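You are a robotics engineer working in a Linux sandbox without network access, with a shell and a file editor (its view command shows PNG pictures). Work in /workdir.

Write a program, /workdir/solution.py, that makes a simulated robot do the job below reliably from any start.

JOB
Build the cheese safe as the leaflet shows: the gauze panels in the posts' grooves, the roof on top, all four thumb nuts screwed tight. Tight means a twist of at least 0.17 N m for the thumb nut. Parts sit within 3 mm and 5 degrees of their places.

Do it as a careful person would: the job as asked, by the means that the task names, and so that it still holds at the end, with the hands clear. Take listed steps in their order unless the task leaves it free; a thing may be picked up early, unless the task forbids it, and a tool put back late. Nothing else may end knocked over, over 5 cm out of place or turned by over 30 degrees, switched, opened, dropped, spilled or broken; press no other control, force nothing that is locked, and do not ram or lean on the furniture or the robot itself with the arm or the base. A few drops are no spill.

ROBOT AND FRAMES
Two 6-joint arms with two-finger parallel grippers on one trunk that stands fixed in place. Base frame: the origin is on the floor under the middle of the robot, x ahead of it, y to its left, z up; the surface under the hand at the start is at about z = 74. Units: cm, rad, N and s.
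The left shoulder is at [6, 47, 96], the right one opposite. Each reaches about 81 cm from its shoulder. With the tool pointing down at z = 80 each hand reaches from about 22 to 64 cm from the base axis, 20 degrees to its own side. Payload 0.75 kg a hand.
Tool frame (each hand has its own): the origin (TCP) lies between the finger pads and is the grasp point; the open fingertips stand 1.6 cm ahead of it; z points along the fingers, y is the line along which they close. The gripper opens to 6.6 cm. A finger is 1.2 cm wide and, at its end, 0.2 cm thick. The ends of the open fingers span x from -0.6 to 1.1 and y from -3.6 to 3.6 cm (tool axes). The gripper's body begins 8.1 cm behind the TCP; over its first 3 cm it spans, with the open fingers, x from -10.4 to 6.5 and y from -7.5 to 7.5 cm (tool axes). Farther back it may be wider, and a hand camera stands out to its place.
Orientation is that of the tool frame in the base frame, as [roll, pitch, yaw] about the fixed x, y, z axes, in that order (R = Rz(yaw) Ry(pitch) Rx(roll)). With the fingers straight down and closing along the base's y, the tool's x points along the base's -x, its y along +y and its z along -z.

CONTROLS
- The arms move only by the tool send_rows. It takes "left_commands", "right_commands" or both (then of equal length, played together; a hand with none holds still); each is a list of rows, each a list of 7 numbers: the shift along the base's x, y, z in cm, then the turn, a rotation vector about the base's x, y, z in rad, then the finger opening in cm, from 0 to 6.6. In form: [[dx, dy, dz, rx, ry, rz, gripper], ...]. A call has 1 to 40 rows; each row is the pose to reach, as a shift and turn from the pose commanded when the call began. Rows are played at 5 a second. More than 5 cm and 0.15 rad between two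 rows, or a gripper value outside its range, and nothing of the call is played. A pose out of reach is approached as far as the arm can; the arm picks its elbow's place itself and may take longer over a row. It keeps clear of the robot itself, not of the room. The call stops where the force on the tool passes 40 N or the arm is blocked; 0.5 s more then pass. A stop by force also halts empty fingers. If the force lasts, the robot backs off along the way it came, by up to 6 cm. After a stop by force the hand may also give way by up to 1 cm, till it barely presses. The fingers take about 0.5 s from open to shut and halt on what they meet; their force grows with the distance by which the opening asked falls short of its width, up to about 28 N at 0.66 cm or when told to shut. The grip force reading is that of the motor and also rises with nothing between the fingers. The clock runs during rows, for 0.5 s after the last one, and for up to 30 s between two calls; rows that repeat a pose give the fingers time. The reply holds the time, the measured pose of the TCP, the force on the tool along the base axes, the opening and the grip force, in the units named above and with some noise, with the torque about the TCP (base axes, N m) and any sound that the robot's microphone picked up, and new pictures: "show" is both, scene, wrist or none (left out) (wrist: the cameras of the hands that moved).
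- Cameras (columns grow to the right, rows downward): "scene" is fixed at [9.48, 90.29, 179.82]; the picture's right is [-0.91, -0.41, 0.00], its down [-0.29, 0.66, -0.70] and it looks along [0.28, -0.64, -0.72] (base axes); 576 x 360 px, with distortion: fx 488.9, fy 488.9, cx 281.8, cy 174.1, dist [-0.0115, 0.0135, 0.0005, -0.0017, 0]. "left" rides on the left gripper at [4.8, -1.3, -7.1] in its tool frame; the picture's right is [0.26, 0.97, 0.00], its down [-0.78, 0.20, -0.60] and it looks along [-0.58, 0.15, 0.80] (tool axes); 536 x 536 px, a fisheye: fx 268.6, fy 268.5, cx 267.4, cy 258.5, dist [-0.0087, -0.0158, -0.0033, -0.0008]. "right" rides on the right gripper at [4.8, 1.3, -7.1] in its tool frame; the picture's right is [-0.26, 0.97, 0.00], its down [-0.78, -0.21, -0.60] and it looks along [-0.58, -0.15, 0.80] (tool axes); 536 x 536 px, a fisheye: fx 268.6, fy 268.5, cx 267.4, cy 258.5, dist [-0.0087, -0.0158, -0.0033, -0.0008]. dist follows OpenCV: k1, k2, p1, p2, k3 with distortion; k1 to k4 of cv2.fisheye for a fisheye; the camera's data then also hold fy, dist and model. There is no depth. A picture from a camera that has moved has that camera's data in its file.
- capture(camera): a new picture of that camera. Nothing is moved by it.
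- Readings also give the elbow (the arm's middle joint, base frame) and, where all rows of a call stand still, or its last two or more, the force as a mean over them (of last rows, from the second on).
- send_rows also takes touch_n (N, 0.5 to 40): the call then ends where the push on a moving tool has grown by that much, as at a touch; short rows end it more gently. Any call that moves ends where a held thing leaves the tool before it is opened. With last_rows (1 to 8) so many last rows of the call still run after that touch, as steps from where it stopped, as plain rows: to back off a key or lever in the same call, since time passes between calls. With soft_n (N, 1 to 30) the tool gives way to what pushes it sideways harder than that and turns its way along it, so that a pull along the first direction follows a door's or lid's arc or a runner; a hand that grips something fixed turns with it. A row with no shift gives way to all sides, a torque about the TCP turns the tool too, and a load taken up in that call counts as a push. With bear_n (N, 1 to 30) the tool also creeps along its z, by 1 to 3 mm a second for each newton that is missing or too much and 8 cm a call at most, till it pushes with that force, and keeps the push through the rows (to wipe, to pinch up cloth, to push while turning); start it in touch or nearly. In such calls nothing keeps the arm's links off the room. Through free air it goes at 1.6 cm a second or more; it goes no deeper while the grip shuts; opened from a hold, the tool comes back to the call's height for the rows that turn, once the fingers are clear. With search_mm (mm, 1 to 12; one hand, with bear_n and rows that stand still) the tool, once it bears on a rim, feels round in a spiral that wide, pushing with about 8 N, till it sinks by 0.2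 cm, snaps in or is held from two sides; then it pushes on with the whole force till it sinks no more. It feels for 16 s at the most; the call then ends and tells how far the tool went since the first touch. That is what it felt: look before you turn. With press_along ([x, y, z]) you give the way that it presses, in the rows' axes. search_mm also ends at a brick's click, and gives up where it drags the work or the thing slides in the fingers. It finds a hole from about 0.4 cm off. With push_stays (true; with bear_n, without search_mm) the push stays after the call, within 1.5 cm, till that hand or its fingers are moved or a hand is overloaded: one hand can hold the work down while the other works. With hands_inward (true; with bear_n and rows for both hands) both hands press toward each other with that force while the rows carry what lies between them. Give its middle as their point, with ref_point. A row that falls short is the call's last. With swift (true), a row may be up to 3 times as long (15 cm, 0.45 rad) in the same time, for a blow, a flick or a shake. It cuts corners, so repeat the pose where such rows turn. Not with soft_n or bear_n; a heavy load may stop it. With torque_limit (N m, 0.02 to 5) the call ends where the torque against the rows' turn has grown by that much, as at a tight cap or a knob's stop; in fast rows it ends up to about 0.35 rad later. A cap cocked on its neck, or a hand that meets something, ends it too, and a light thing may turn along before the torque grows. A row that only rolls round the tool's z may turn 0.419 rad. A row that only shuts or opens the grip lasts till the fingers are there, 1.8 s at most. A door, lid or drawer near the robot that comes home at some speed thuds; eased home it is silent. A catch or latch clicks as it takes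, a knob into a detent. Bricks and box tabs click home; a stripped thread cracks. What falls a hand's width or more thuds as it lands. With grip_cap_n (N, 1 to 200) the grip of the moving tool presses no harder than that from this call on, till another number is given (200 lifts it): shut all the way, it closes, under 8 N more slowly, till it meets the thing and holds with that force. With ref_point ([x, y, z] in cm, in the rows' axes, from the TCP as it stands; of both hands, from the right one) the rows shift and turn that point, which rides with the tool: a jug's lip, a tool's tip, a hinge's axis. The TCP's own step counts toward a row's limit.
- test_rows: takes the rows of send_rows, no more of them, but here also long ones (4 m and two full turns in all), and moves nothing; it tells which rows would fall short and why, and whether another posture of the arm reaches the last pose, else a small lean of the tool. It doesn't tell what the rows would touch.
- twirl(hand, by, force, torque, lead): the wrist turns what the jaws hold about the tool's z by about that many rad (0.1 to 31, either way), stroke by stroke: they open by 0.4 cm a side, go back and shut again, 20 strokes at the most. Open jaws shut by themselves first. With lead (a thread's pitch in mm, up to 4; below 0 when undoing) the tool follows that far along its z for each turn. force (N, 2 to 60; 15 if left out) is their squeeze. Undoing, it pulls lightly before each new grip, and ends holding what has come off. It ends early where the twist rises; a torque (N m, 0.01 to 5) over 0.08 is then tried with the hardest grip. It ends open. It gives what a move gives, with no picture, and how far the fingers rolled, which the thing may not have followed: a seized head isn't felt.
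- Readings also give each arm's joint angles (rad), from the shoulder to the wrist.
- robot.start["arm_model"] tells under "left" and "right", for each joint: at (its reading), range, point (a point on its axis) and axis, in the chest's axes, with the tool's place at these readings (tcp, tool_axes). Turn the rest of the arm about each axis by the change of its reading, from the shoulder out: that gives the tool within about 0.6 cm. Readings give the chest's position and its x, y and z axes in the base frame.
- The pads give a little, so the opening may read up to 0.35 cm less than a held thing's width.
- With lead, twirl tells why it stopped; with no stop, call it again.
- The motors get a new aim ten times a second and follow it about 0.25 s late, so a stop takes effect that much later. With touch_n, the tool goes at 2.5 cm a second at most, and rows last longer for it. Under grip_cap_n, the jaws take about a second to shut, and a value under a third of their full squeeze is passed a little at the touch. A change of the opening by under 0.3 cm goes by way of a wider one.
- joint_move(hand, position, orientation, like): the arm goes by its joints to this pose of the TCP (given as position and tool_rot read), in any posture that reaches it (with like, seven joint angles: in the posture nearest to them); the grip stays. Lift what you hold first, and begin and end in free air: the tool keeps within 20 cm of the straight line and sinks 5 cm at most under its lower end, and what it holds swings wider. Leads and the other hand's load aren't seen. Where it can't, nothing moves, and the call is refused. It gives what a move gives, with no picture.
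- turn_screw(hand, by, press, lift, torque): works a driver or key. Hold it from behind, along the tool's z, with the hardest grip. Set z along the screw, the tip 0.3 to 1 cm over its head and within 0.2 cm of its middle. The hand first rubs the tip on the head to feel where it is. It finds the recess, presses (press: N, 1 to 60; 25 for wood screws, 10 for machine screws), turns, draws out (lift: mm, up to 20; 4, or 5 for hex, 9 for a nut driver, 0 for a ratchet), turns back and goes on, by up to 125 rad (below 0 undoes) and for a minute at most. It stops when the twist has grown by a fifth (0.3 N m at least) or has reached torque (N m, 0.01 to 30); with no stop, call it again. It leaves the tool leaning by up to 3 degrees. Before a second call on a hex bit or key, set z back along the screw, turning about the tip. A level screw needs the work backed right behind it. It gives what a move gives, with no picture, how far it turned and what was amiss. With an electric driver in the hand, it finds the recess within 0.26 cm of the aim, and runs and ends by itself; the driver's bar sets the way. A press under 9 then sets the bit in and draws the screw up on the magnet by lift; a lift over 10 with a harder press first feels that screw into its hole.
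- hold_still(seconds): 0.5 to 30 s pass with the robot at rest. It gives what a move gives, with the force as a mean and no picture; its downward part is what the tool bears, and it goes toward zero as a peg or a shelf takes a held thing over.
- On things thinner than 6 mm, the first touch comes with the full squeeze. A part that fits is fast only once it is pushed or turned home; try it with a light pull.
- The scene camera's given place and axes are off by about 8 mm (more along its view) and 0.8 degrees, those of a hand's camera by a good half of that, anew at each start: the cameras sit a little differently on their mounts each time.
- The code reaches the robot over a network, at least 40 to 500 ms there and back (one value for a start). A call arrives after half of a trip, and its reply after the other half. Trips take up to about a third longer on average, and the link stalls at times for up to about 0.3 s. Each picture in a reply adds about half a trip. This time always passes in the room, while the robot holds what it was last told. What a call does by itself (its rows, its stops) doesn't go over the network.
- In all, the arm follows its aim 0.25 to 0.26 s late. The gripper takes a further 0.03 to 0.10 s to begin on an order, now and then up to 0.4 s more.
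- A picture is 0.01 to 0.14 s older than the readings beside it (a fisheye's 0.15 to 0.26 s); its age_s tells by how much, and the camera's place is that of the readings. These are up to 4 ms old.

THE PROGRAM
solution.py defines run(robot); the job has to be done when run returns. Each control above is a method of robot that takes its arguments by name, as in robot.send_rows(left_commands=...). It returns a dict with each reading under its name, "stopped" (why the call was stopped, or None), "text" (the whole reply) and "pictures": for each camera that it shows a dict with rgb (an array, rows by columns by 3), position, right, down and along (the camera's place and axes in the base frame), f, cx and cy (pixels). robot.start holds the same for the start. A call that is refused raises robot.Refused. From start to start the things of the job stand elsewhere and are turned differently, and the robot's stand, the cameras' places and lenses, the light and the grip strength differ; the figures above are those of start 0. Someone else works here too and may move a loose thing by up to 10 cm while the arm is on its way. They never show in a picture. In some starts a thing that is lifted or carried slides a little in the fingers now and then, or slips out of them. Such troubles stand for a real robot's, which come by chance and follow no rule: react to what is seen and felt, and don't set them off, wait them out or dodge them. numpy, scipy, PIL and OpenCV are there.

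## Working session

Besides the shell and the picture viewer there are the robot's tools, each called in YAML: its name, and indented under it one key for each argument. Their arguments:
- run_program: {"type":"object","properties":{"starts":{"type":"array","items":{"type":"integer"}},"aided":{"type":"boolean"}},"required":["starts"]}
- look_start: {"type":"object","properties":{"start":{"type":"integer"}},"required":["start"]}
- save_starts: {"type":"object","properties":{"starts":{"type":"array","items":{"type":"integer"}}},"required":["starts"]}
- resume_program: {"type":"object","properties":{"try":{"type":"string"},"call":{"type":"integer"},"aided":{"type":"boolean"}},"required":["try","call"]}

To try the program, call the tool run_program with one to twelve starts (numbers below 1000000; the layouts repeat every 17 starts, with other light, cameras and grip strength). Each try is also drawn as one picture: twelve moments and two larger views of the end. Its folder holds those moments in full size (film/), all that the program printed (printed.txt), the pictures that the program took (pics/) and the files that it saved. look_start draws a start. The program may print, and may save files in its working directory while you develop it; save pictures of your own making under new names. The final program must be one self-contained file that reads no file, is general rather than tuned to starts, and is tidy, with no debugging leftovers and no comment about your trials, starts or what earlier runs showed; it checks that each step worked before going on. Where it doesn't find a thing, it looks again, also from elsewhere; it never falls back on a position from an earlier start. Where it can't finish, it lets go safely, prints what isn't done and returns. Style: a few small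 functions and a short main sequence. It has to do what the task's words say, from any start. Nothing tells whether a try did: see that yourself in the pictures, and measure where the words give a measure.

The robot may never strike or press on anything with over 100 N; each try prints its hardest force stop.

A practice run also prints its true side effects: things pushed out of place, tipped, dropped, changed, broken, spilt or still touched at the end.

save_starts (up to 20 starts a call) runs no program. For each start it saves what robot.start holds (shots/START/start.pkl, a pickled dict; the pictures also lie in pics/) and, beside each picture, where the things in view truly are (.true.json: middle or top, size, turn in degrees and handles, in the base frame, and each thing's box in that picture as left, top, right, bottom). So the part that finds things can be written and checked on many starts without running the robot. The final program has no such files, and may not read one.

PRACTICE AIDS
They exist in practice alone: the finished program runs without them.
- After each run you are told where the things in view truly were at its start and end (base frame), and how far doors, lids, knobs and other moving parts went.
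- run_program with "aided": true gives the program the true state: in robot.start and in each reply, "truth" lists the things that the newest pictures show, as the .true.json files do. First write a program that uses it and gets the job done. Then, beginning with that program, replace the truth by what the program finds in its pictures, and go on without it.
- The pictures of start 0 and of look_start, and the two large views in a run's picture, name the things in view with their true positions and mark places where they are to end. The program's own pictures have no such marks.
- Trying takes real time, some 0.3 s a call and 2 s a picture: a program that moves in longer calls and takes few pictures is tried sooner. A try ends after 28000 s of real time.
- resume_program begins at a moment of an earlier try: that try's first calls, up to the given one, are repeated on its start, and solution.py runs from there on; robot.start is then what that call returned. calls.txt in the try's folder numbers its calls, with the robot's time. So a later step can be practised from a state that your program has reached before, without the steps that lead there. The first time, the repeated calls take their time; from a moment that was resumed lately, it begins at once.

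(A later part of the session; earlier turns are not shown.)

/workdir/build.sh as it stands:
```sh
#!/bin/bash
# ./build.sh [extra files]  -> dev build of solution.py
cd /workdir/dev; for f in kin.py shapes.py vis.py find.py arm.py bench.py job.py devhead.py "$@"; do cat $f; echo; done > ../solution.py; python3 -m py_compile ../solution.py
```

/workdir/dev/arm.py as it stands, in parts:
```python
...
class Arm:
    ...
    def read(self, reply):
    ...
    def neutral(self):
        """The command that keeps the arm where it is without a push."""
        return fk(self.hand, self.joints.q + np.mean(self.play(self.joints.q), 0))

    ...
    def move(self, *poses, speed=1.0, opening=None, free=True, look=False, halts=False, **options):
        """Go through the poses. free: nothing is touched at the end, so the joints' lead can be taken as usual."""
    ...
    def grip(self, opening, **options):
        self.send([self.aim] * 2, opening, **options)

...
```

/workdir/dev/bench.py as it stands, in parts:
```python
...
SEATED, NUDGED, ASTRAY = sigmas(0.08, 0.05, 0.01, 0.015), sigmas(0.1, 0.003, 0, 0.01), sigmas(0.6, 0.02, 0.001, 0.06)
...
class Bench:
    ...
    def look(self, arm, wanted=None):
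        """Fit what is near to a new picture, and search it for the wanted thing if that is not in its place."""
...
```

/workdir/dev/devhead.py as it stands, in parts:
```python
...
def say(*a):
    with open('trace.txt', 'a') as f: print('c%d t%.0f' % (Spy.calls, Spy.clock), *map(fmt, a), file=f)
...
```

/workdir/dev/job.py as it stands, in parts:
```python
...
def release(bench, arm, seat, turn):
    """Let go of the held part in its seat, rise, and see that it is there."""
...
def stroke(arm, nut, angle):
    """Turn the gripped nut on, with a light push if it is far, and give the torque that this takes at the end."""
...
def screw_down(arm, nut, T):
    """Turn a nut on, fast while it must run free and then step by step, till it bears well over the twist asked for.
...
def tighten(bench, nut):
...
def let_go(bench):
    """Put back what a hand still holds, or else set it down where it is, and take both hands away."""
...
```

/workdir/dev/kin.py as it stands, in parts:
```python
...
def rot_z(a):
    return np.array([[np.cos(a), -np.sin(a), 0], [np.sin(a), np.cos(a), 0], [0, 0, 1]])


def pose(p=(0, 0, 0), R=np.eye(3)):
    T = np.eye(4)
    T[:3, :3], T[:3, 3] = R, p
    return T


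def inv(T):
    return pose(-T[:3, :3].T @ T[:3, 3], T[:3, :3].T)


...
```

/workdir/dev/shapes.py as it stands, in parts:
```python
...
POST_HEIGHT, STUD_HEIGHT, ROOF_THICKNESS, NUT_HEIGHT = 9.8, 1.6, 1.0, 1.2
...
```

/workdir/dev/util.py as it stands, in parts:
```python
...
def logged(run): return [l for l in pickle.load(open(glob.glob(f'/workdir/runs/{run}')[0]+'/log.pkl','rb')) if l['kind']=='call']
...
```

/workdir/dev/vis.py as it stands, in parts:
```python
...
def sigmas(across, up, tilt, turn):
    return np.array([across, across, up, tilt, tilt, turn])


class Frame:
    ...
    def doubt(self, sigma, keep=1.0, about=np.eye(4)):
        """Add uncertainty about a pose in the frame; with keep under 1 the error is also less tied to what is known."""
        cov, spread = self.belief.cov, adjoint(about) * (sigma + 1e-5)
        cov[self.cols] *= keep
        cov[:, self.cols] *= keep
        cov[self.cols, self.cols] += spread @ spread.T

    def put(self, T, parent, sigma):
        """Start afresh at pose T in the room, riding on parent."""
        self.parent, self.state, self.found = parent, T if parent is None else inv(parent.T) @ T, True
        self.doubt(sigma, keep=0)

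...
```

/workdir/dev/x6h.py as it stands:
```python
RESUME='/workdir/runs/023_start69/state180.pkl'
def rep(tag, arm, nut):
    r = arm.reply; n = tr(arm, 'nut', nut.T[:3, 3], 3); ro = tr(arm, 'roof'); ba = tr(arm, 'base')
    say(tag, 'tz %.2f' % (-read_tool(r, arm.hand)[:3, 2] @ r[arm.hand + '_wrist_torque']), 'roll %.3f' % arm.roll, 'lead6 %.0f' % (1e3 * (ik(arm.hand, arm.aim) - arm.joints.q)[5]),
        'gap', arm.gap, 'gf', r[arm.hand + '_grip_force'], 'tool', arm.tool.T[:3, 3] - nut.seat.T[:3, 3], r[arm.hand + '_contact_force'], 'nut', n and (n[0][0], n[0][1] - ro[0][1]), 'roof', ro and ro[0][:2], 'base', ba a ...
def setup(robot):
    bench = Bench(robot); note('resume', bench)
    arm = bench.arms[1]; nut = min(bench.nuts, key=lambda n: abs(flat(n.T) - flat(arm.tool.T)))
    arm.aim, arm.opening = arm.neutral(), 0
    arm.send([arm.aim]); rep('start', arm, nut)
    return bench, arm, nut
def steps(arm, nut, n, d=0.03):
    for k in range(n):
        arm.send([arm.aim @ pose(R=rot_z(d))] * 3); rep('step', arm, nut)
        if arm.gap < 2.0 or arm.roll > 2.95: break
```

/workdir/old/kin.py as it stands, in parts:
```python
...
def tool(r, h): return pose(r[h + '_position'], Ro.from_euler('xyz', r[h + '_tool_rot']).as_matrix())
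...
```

```bash
cd /workdir; grep -v '  view' runs/026_start69/trace.txt | cut -c1-220;  python3 - <<'E'
exec(open('/workdir/dev/util.py').read())
C=logged('026_start69'); c=C[-1]; print(c['reply']['text'][-900:]); print(np.array(c['kw']['left_commands']))
E
```

```text
c1 t684 start tz 0.00 roll 2.843 lead6 -5 gap 2.28 gf 33.60 tool [0.02 0.11 1.18] [1.0, 2.7, 0.4] nut ([36.2, -3.6, 87.4], 145.0) roof ([32.8, 6.4, 87.7], -108.0) base -108.00 post []
c2 t688 regrip tz -0.12 roll -2.832 lead6 -17 gap 2.33 gf 33.20 tool [ 0.04 -0.07  1.18] [3.6, 4.3, 0.0] nut ([36.2, -3.6, 87.4], 150.0) roof [([32.7, 6.4, 87.7], -108.0, 0)]
c3 t690 stroke 33.94 tz 0.02 roll -2.679 lead6 -0 gap 2.33 gf 32.40 tool [ 0.04 -0.07  1.18] [2.8, 4.5, -0.1] nut ([36.2, -3.6, 87.4], 141.0) roof [([32.7, 6.4, 87.7], -108.0, 0)]
c4 t690 stroke 34.12 tz 0.08 roll -2.506 lead6 -3 gap 2.33 gf 33.20 tool [ 0.04 -0.08  1.17] [5.7, 6.7, 2.0] nut ([36.2, -3.6, 87.4], 131.0) roof [([32.7, 6.5, 87.7], -108.0, 0)]
c5 t692 stroke 34.28 tz 0.07 roll -2.337 lead6 -2 gap 2.33 gf 33.00 tool [ 0.05 -0.1   1.17] [3.4, 5.9, 0.7] nut ([36.2, -3.6, 87.4], 122.0) roof [([32.7, 6.5, 87.7], -108.0, 0)]
c6 t693 stroke 34.45 tz 0.06 roll -2.171 lead6 1 gap 2.33 gf 33.40 tool [ 0.09 -0.11  1.16] [8.0, 11.7, 3.0] nut ([36.2, -3.6, 87.4], 112.0) roof [([32.7, 6.5, 87.7], -108.0, 0)]
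c7 t694 stroke 34.62 tz 0.09 roll -2.002 lead6 2 gap 2.33 gf 33.50 tool [ 0.07 -0.12  1.15] [3.8, 4.9, 0.8] nut ([36.2, -3.6, 87.4], 103.0) roof [([32.7, 6.5, 87.7], -108.0, 0)]
c8 t695 stroke 34.78 tz 0.17 roll -1.840 lead6 10 gap 2.33 gf 33.00 tool [ 0.07 -0.11  1.15] [3.0, 4.5, 0.1] nut ([36.2, -3.5, 87.4], 93.0) roof [([32.8, 6.5, 87.7], -108.0, 0)]
c9 t696 stroke 34.96 tz 0.14 roll -1.663 lead6 3 gap 2.26 gf 32.90 tool [ 0.02 -0.09  1.14] [12.8, 16.2, 4.5] nut ([36.2, -3.5, 87.4], 88.0) roof [([32.8, 6.5, 87.7], -108.0, 0)]
c10 t697 stroke 35.12 tz 0.22 roll -1.500 lead6 11 gap 2.22 gf 33.10 tool [ 0.02 -0.1   1.13] [10.4, 12.9, 7.1] nut ([36.2, -3.5, 87.4], 85.0) roof [([32.8, 6.5, 87.7], -108.0, 0)]
c11 t698 stroke 35.26 tz 0.30 roll -1.363 lead6 19 gap 2.22 gf 32.70 tool [ 0.02 -0.12  1.12] [11.3, 15.3, 6.2] nut ([36.2, -3.5, 87.4], 81.0) roof [([32.8, 6.6, 87.7], -109.0, 0)]
c12 t699 stroke 35.28 tz 0.35 roll -1.339 lead6 15 gap 2.22 gf 33.10 tool [ 0.02 -0.12  1.12] [12.5, 16.1, 6.4] nut ([36.2, -3.5, 87.4], 80.0) roof [([32.9, 6.6, 87.7], -109.0, 0)]
c12 t699 tight True
c14 t703 placed [-0.01 -0.02 -0.00|0 -0 -0] 0.80 65
c18 t714 stroke 5.64 tz 0.04 roll 2.842 lead6 8 gap 2.32 gf 32.60 tool [ 0.16 -0.11  1.11] [-3.8, -8.9, -2.8] nut ([24.1, 0.6, 87.9], 44.0) roof [([32.8, 6.5, 87.7], -108.0, 0)]
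c19 t719 regrip tz -0.02 roll -2.840 lead6 -9 gap 2.21 gf 33.20 tool [0.05 0.   1.76] [-1.7, -4.5, -0.4] nut ([23.9, 0.6, 87.8], 44.0) roof [([32.8, 6.6, 87.7], -108.0, 0)]
c20 t722 stroke 11.33 tz 0.01 roll 2.847 lead6 3 gap 2.21 gf 33.10 tool [ 0.07 -0.17  1.69] [1.4, 1.7, 0.4] nut ([24.0, 0.4, 87.8], 78.0) roof [([32.8, 6.5, 87.7], -108.0, 0)]
c21 t727 regrip tz -0.04 roll -2.840 lead6 -10 gap 2.27 gf 32.70 tool [0.05 0.07 1.72] [1.0, 5.1, 5.9] nut ([23.9, 0.6, 87.8], 78.0) roof [([32.8, 6.6, 87.7], -108.0, 0)]
c22 t731 stroke 17.01 tz 0.09 roll 2.841 lead6 9 gap 2.21 gf 32.90 tool [ 0.04 -0.1   1.66] [-4.2, -10.1, -3.9] nut ([23.9, 0.3, 87.7], 119.0) roof [([32.8, 6.5, 87.7], -108.0, 0)]
c23 t735 regrip tz -0.05 roll -2.841 lead6 -9 gap 2.29 gf 32.80 tool [0.04 0.   1.46] [-0.3, -2.0, 2.8] nut ([23.9, 0.5, 87.7], 123.0) roof [([32.8, 6.6, 87.7], -108.0, 0)]
c24 t739 stroke 22.69 tz 0.06 roll 2.843 lead6 7 gap 2.22 gf 32.90 tool [ 0.05 -0.15  1.4 ] [-7.0, -15.1, -6.9] nut ([23.9, 0.4, 87.6], 165.0) roof [([32.7, 6.5, 87.7], -108.0, 0)]
c25 t744 regrip tz -0.08 roll -2.840 lead6 -9 gap 2.35 gf 32.60 tool [-0.01 -0.08  1.34] [-3.7, -8.9, 0.7] nut ([23.9, 0.5, 87.6], 166.0) roof [([32.7, 6.5, 87.7], -108.0, 0)]
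c26 t747 stroke 28.37 tz 0.00 roll 2.838 lead6 12 gap 2.20 gf 33.40 tool [ 0.05 -0.16  1.28] [-3.0, -6.8, -3.1] nut ([23.9, 0.3, 87.5], 211.0) roof [([32.7, 6.5, 87.7], -108.0, 0)]
c27 t752 regrip tz 0.00 roll -2.839 lead6 -11 gap 2.29 gf 32.40 tool [ 0.02 -0.07  1.31] [-2.0, -8.9, 1.7] nut ([23.9, 0.5, 87.5], 214.0) roof [([32.7, 6.5, 87.7], -108.0, 0)]
c28 t755 stroke 32.00 tz 0.04 roll 0.794 lead6 0 gap 2.24 gf 33.30 tool [ 0.1  -0.06  1.28] [0.8, 4.4, 2.6] nut ([24.1, 0.6, 87.5], 11.0) roof [([32.8, 6.5, 87.7], -108.0, 0)]
c29 t756 stroke 32.17 tz 0.08 roll 0.966 lead6 -2 gap 2.24 gf 33.00 tool [ 0.09 -0.09  1.27] [5.4, 16.3, 5.9] nut ([24.1, 0.5, 87.4], 1.0) roof [([32.8, 6.5, 87.7], -108.0, 0)]
c30 t757 stroke 32.34 tz 0.05 roll 1.137 lead6 -3 gap 2.24 gf 33.10 tool [ 0.06 -0.11  1.25] [-1.1, 1.5, -0.2] nut ([24.1, 0.5, 87.5], -8.0) roof [([32.7, 6.5, 87.7], -108.0, 0)]
c31 t758 stroke 32.51 tz 0.05 roll 1.307 lead6 -3 gap 2.24 gf 33.00 tool [ 0.05 -0.12  1.25] [-2.5, -6.2, -2.3] nut ([24.1, 0.5, 87.5], -18.0) roof [([32.7, 6.5, 87.7], -108.0, 0)]
c32 t759 stroke 32.68 tz 0.10 roll 1.474 lead6 -0 gap 2.24 gf 32.80 tool [ 0.04 -0.12  1.25] [1.6, 6.1, 1.0] nut ([24.0, 0.5, 87.4], -27.0) roof [([32.7, 6.5, 87.7], -108.0, 0)]
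c33 t760 stroke 32.85 tz 0.08 roll 1.642 lead6 2 gap 2.24 gf 33.00 tool [ 0.02 -0.12  1.25] [-0.7, -3.1, -1.9] nut ([24.0, 0.4, 87.4], -36.0) roof [([32.7, 6.5, 87.7], -108.0, 0)]
c34 t762 stroke 33.02 tz 0.09 roll 1.812 lead6 2 gap 2.24 gf 33.00 tool [ 0.01 -0.12  1.24] [-2.6, -5.6, -2.8] nut ([24.0, 0.4, 87.4], -46.0) roof [([32.7, 6.5, 87.7], -108.0, 0)]
c35 t762 stroke 33.19 tz 0.13 roll 1.984 lead6 0 gap 2.24 gf 33.30 tool [ 0.01 -0.13  1.26] [-6.1, -14.8, -6.6] nut ([24.0, 0.4, 87.4], -56.0) roof [([32.6, 6.5, 87.7], -108.0, 0)]
c36 t764 stroke 33.36 tz 0.13 roll 2.151 lead6 3 gap 2.24 gf 33.20 tool [ 0.01 -0.13  1.26] [-1.3, -1.0, -1.1] nut ([24.0, 0.4, 87.4], -65.0) roof [([32.6, 6.4, 87.8], -108.0, 0)]
c37 t765 stroke 33.53 tz 0.11 roll 2.324 lead6 -0 gap 2.22 gf 32.60 tool [ 0.01 -0.13  1.25] [-1.0, -4.4, -1.5] nut ([24.0, 0.4, 87.4], 285.0) roof [([32.6, 6.4, 87.8], -108.0, 0)]
c38 t766 stroke 33.69 tz 0.11 roll 2.489 lead6 5 gap 2.22 gf 33.40 tool [ 0.02 -0.13  1.25] [-5.2, -13.8, -3.8] nut ([23.9, 0.4, 87.4], 276.0) roof [([32.6, 6.4, 87.8], -108.0, 0)]
c39 t770 regrip tz 0.03 roll -2.843 lead6 -7 gap 2.28 gf 32.70 tool [0.09 0.01 1.29] [1.9, 3.9, 5.8] nut ([24.0, 0.6, 87.4], 275.0) roof [([32.7, 6.5, 87.7], -108.0, 0)]
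c40 t772 stroke 33.85 tz 0.14 roll -2.686 lead6 7 gap 2.28 gf 32.90 tool [0.11 0.01 1.28] [-1.6, -3.6, 3.0] nut ([24.0, 0.6, 87.4], 266.0) roof [([32.7, 6.5, 87.7], -108.0, 0)]
c41 t772 stroke 34.02 tz 0.13 roll -2.518 lead6 9 gap 2.28 gf 33.10 tool [0.11 0.   1.28] [4.2, 9.3, 7.7] nut ([24.0, 0.6, 87.4], 257.0) roof [([32.7, 6.5, 87.7], -108.0, 0)]
c42 t774 stroke 34.19 tz 0.15 roll -2.349 lead6 10 gap 2.28 gf 32.90 tool [ 0.11 -0.01  1.27] [6.2, 14.1, 11.0] nut ([23.9, 0.6, 87.4], 247.0) roof [([32.7, 6.5, 87.7], -108.0, 0)]
c43 t775 stroke 34.36 tz 0.18 roll -2.180 lead6 11 gap 2.27 gf 33.30 tool [ 0.11 -0.02  1.26] [1.6, 4.7, 7.9] nut ([23.9, 0.6, 87.4], 237.0) roof [([32.7, 6.5, 87.7], -108.0, 0)]
c44 t776 stroke 34.52 tz 0.24 roll -2.017 lead6 18 gap 2.27 gf 33.10 tool [ 0.11 -0.03  1.26] [1.7, 5.7, 5.9] nut ([23.9, 0.6, 87.4], 227.0) roof [([32.7, 6.5, 87.7], -108.0, 0)]
c45 t777 stroke 34.65 tz 0.27 roll -1.888 lead6 16 gap 2.27 gf 32.60 tool [ 0.1  -0.04  1.26] [-0.1, 0.6, 4.2] nut ([23.9, 0.6, 87.4], 220.0) roof [([32.6, 6.5, 87.7], -108.0, 0)]
c46 t778 stroke 34.67 tz 0.31 roll -1.872 lead6 20 gap 2.27 gf 32.80 tool [ 0.1  -0.04  1.25] [7.1, 15.9, 9.1] nut ([23.9, 0.6, 87.4], 219.0) roof [([32.6, 6.5, 87.7], -108.0, 0)]
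c48 t782 placed [0.03 0.04 0.00|-0 0 -0] 0.33 63
 [24.66, 68.89, 104.83]
left_tool_rot: [3.087, 0.032, 0.993]
left_contact_force: [-4.7, -8.2, -6.7]
left_wrist_torque: [0.3, -0.18, 0.03]
left_finger_gap: 3.94
left_grip_force: 0.1
left_joint angles: [-0.904, -0.218, 0.0, 1.85, 0.056, 1.536, -3.056]
left_elbow: [5.83, 46.6, 126.6]
left hand out of reach, approached as far as the arm can: row 16 (row 16: joint 6 at its end (1 is at the shoulder); short by 0.4 cm and 0.035 rad)
right_position: [26.72, -44.81, 100.84]
right_tool_rot: [3.124, 0.007, -3.086]
right_contact_force: [6.1, 2.1, -2.7]
right_wrist_torque: [0.11, -0.27, -0.03]
right_finger_gap: 3.95
right_grip_force: 0.0
right_joint angles: [0.089, -0.494, 0.0, 2.213, 0.017, 1.415, 0.031]
right_elbow: [-2.77, -47.84, 125.03]
left joints allow a turn about the tool's z of: [0.0, -6.109]
chest position: [-0.02, 0.01, 96.0]
chest axes: [[1.0, 0.0, 0.0], [0.0, 1.0, 0.0], [0.0, 0.0, 1.0]]
[[-0.12   1.545  0.243  0.003 -0.006 -0.139  3.95 ]
 [-0.241  3.089  0.485  0.006 -0.012 -0.279  3.95 ]
 [-0.361  4.634  0.728  0.009 -0.018 -0.418  3.95 ]
 [-0.481  6.178  0.97   0.012 -0.023 -0.558  3.95 ]
 [-0.602  7.723  1.213  0.015 -0.029 -0.697  3.95 ]
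 [-0.722  9.267  1.455  0.018 -0.035 -0.836  3.95 ]
 [-0.842 10.812  1.698  0.021 -0.041 -0.976  3.95 ]
 [-0.962 12.356  1.94   0.024 -0.047 -1.115  3.95 ]
 [-1.083 13.901  2.183  0.027 -0.053 -1.254  3.95 ]
 [-1.203 15.445  2.425  0.03  -0.059 -1.394  3.95 ]
 [-1.323 16.99   2.668  0.033 -0.064 -1.533  3.95 ]
 [-1.444 18.535  2.91   0.036 -0.07  -1.673  3.95 ]
 [-1.564 20.079  3.153  0.039 -0.076 -1.812  3.95 ]
 [-1.684 21.624  3.395  0.042 -0.082 -1.951  3.95 ]
 [-1.805 23.168  3.638  0.045 -0.088 -2.091  3.95 ]
 [-1.925 24.713  3.88   0.048 -0.094 -2.23   3.95 ]
 [-2.045 26.257  4.123  0.051 -0.1   -2.37   3.95 ]
 [-2.166 27.802  4.365  0.054 -0.105 -2.509  3.95 ]
 [-1.613 26.716  4.153  0.052 -0.11  -2.561  3.95 ]
 [-0.82  24.785  3.756  0.047 -0.116 -2.647  3.95 ]
 [ 0.579 21.701  3.151  0.042 -0.123 -2.767  3.95 ]
 [ 2.098 18.263  2.471  0.037 -0.129 -2.882  3.95 ]
 [ 3.693 14.66   1.755  0.032 -0.134 -2.982  3.95 ]
 [ 5.29  11.066  1.037  0.028 -0.138 -3.068  3.95 ]
 [ 6.753  7.57   0.316 -0.014  0.135  3.135  3.95 ]
 [ 8.351  4.006 -0.396 -0.01   0.133  3.071  3.95 ]
 [ 9.995  0.454 -1.052 -0.007  0.131  3.014  3.95 ]
 [11.2   -2.099 -1.494 -0.005  0.13   2.976  3.95 ]
 [11.846 -3.609 -1.82  -0.003  0.13   2.954  3.95 ]
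 [12.042 -4.104 -1.946 -0.003  0.13   2.947  3.95 ]
 [12.042 -4.104 -1.946 -0.003  0.13   2.947  3.95 ]
 [12.042 -4.104 -1.946 -0.003  0.13   2.947  3.95 ]]
```

```bash
cd /workdir; python3 - <<'E'
p='dev/x6h.py'; s=open(p).read()
s=s.replace("    arm.aim, arm.opening = arm.neutral(), 0\n","    arm.aim, arm.opening = arm.neutral(), 0\n    bench.arms[0].aim = bench.arms[0].neutral()\n    for a in bench.arms: a.samples = 0\n")
open(p,'w').write(s)
E
cat > dev/x7.py <<'E'
def AFTER(bench, arm, nut):
    arm.grip(nut.opening)
    T = arm.tool.T
    nut.put(nut.seat.T @ pose((0, 0, -0.6)), bench.base, sigmas(0.12, 0.02, 0.001, 0)); bench.base.doubt(NUDGED)
    bench.look(arm, nut); say('nut in tool', inv(arm.tool.T) @ nut.T[:, 3], nut.score)
    T = pose(np.r_[nut.T[:2, 3], bench.crown.T[2, 3] + ROOF_THICKNESS + 1.8], T[:3, :3]) @ pose(R=rot_z(-1.0 * (arm.roll > 1.5))) @ pose((-0.3, 0, 0))
    arm.move(T, speed=0.5); arm.grip(0)
    bench.base.doubt(NUDGED); bench.look(arm, nut); say('nut in tool', inv(arm.tool.T) @ nut.T[:, 3], nut.score)
    p0 = arm.tool.T[:2, 3]
    for k in range(14):
        t = stroke(arm, nut, 0.06)
        if t > 0.6 or arm.gap < 2.15 or np.linalg.norm(arm.tool.T[:2, 3] - p0) > 0.4: break
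    bench.base.doubt(NUDGED); bench.look(arm, nut); say('nut in tool', inv(arm.tool.T) @ nut.T[:, 3], nut.score)
def main(robot):
    bench, arm, nut = setup(robot)
    nut.turned = 33.79
    T = pose(np.r_[arm.tool.T[:2, 3], bench.crown.T[2, 3] + ROOF_THICKNESS + 1.9], arm.tool.T[:3, :3])
    say('tight', screw_down(arm, nut, T))
    arm.held = nut
    release(bench, arm, nut.seat, pose((0, 0, ROOF_THICKNESS - STUD_HEIGHT)))
    for n in bench.nuts:
        if n is not nut: tighten(bench, n)
    tighten(bench, nut)
    let_go(bench)
E
./build.sh x6h.py x7.py
```

```text
(no output)
```

resume_program:
  try: "023_start69"
  call: 196
  aided: true

```text
start 69: the program ran to its end; ended at 1071 s after 195 calls; force stops 0; side effects: none; picture: runs/027_start69/film.png
truly, at the start (base frame, cm): cheese safe base middle [36.6, 3.5, 75.0], turned -128.0 degrees; corner post middle [51.5, 40.9, 81.0], turned -98.0 degrees; corner post middle [50.7, 35.5, 81.0], turned -98.0 degrees; corner post middle [49.9, 30.0, 81.0], turned -98.0 degrees; corner post middle [49.1, 24.6, 81.0], turned -98.0 degrees; short gauze panel middle [23.8, 34.9, 79.3], turned -101.0 degrees; long gauze panel middle [28.5, 34.0, 79.3], turned -101.0 degrees; short gauze panel middle [33.2, 33.1, 79.3], turned -101.0 degrees; long gauze panel middle [37.9, 32.2, 79.3], turned -101.0 degrees; cheese safe roof middle [37.0, -29.9, 75.9], turned -80.0 degrees; thumb nut middle [31.8, -50.8, 74.6], turned 3.0 degrees; thumb nut middle [42.4, -13.5, 74.6], turned 29.0 degrees; thumb nut middle [54.0, 0.6, 74.6], turned -80.0 degrees; thumb nut middle [53.9, -21.3, 74.6], turned -25.0 degrees; panel holder middle [30.9, 33.6, 75.1], turned -101.0 degrees; post holder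 middle [50.3, 32.8, 75.0], turned -98.0 degrees
truly, at the end (base frame, cm): cheese safe base middle [32.4, 6.8, 75.0], turned -108.0 degrees; corner post middle [28.8, 16.9, 81.1], turned -111.0 degrees; corner post middle [23.6, 0.8, 81.1], turned -20.0 degrees; corner post middle [35.9, -3.2, 81.1], turned 70.0 degrees; short gauze panel middle [29.7, -1.3, 80.9], turned -18.0 degrees; cheese safe roof middle [32.4, 6.8, 87.7], turned -108.0 degrees; thumb nut middle [28.8, 16.9, 87.4], turned -64.0 degrees; thumb nut middle [35.9, -3.2, 87.5], turned -41.0 degrees; thumb nut middle [23.6, 0.8, 87.5], turned 90.0 degrees; thumb nut middle [41.2, 12.9, 87.4], turned -94.0 degrees; panel holder middle [30.9, 33.6, 75.1], turned -101.0 degrees; post holder middle [50.3, 32.8, 75.0], turned -98.0 degrees
calls 195 clock 1070 real 1164 in calls 1139
```

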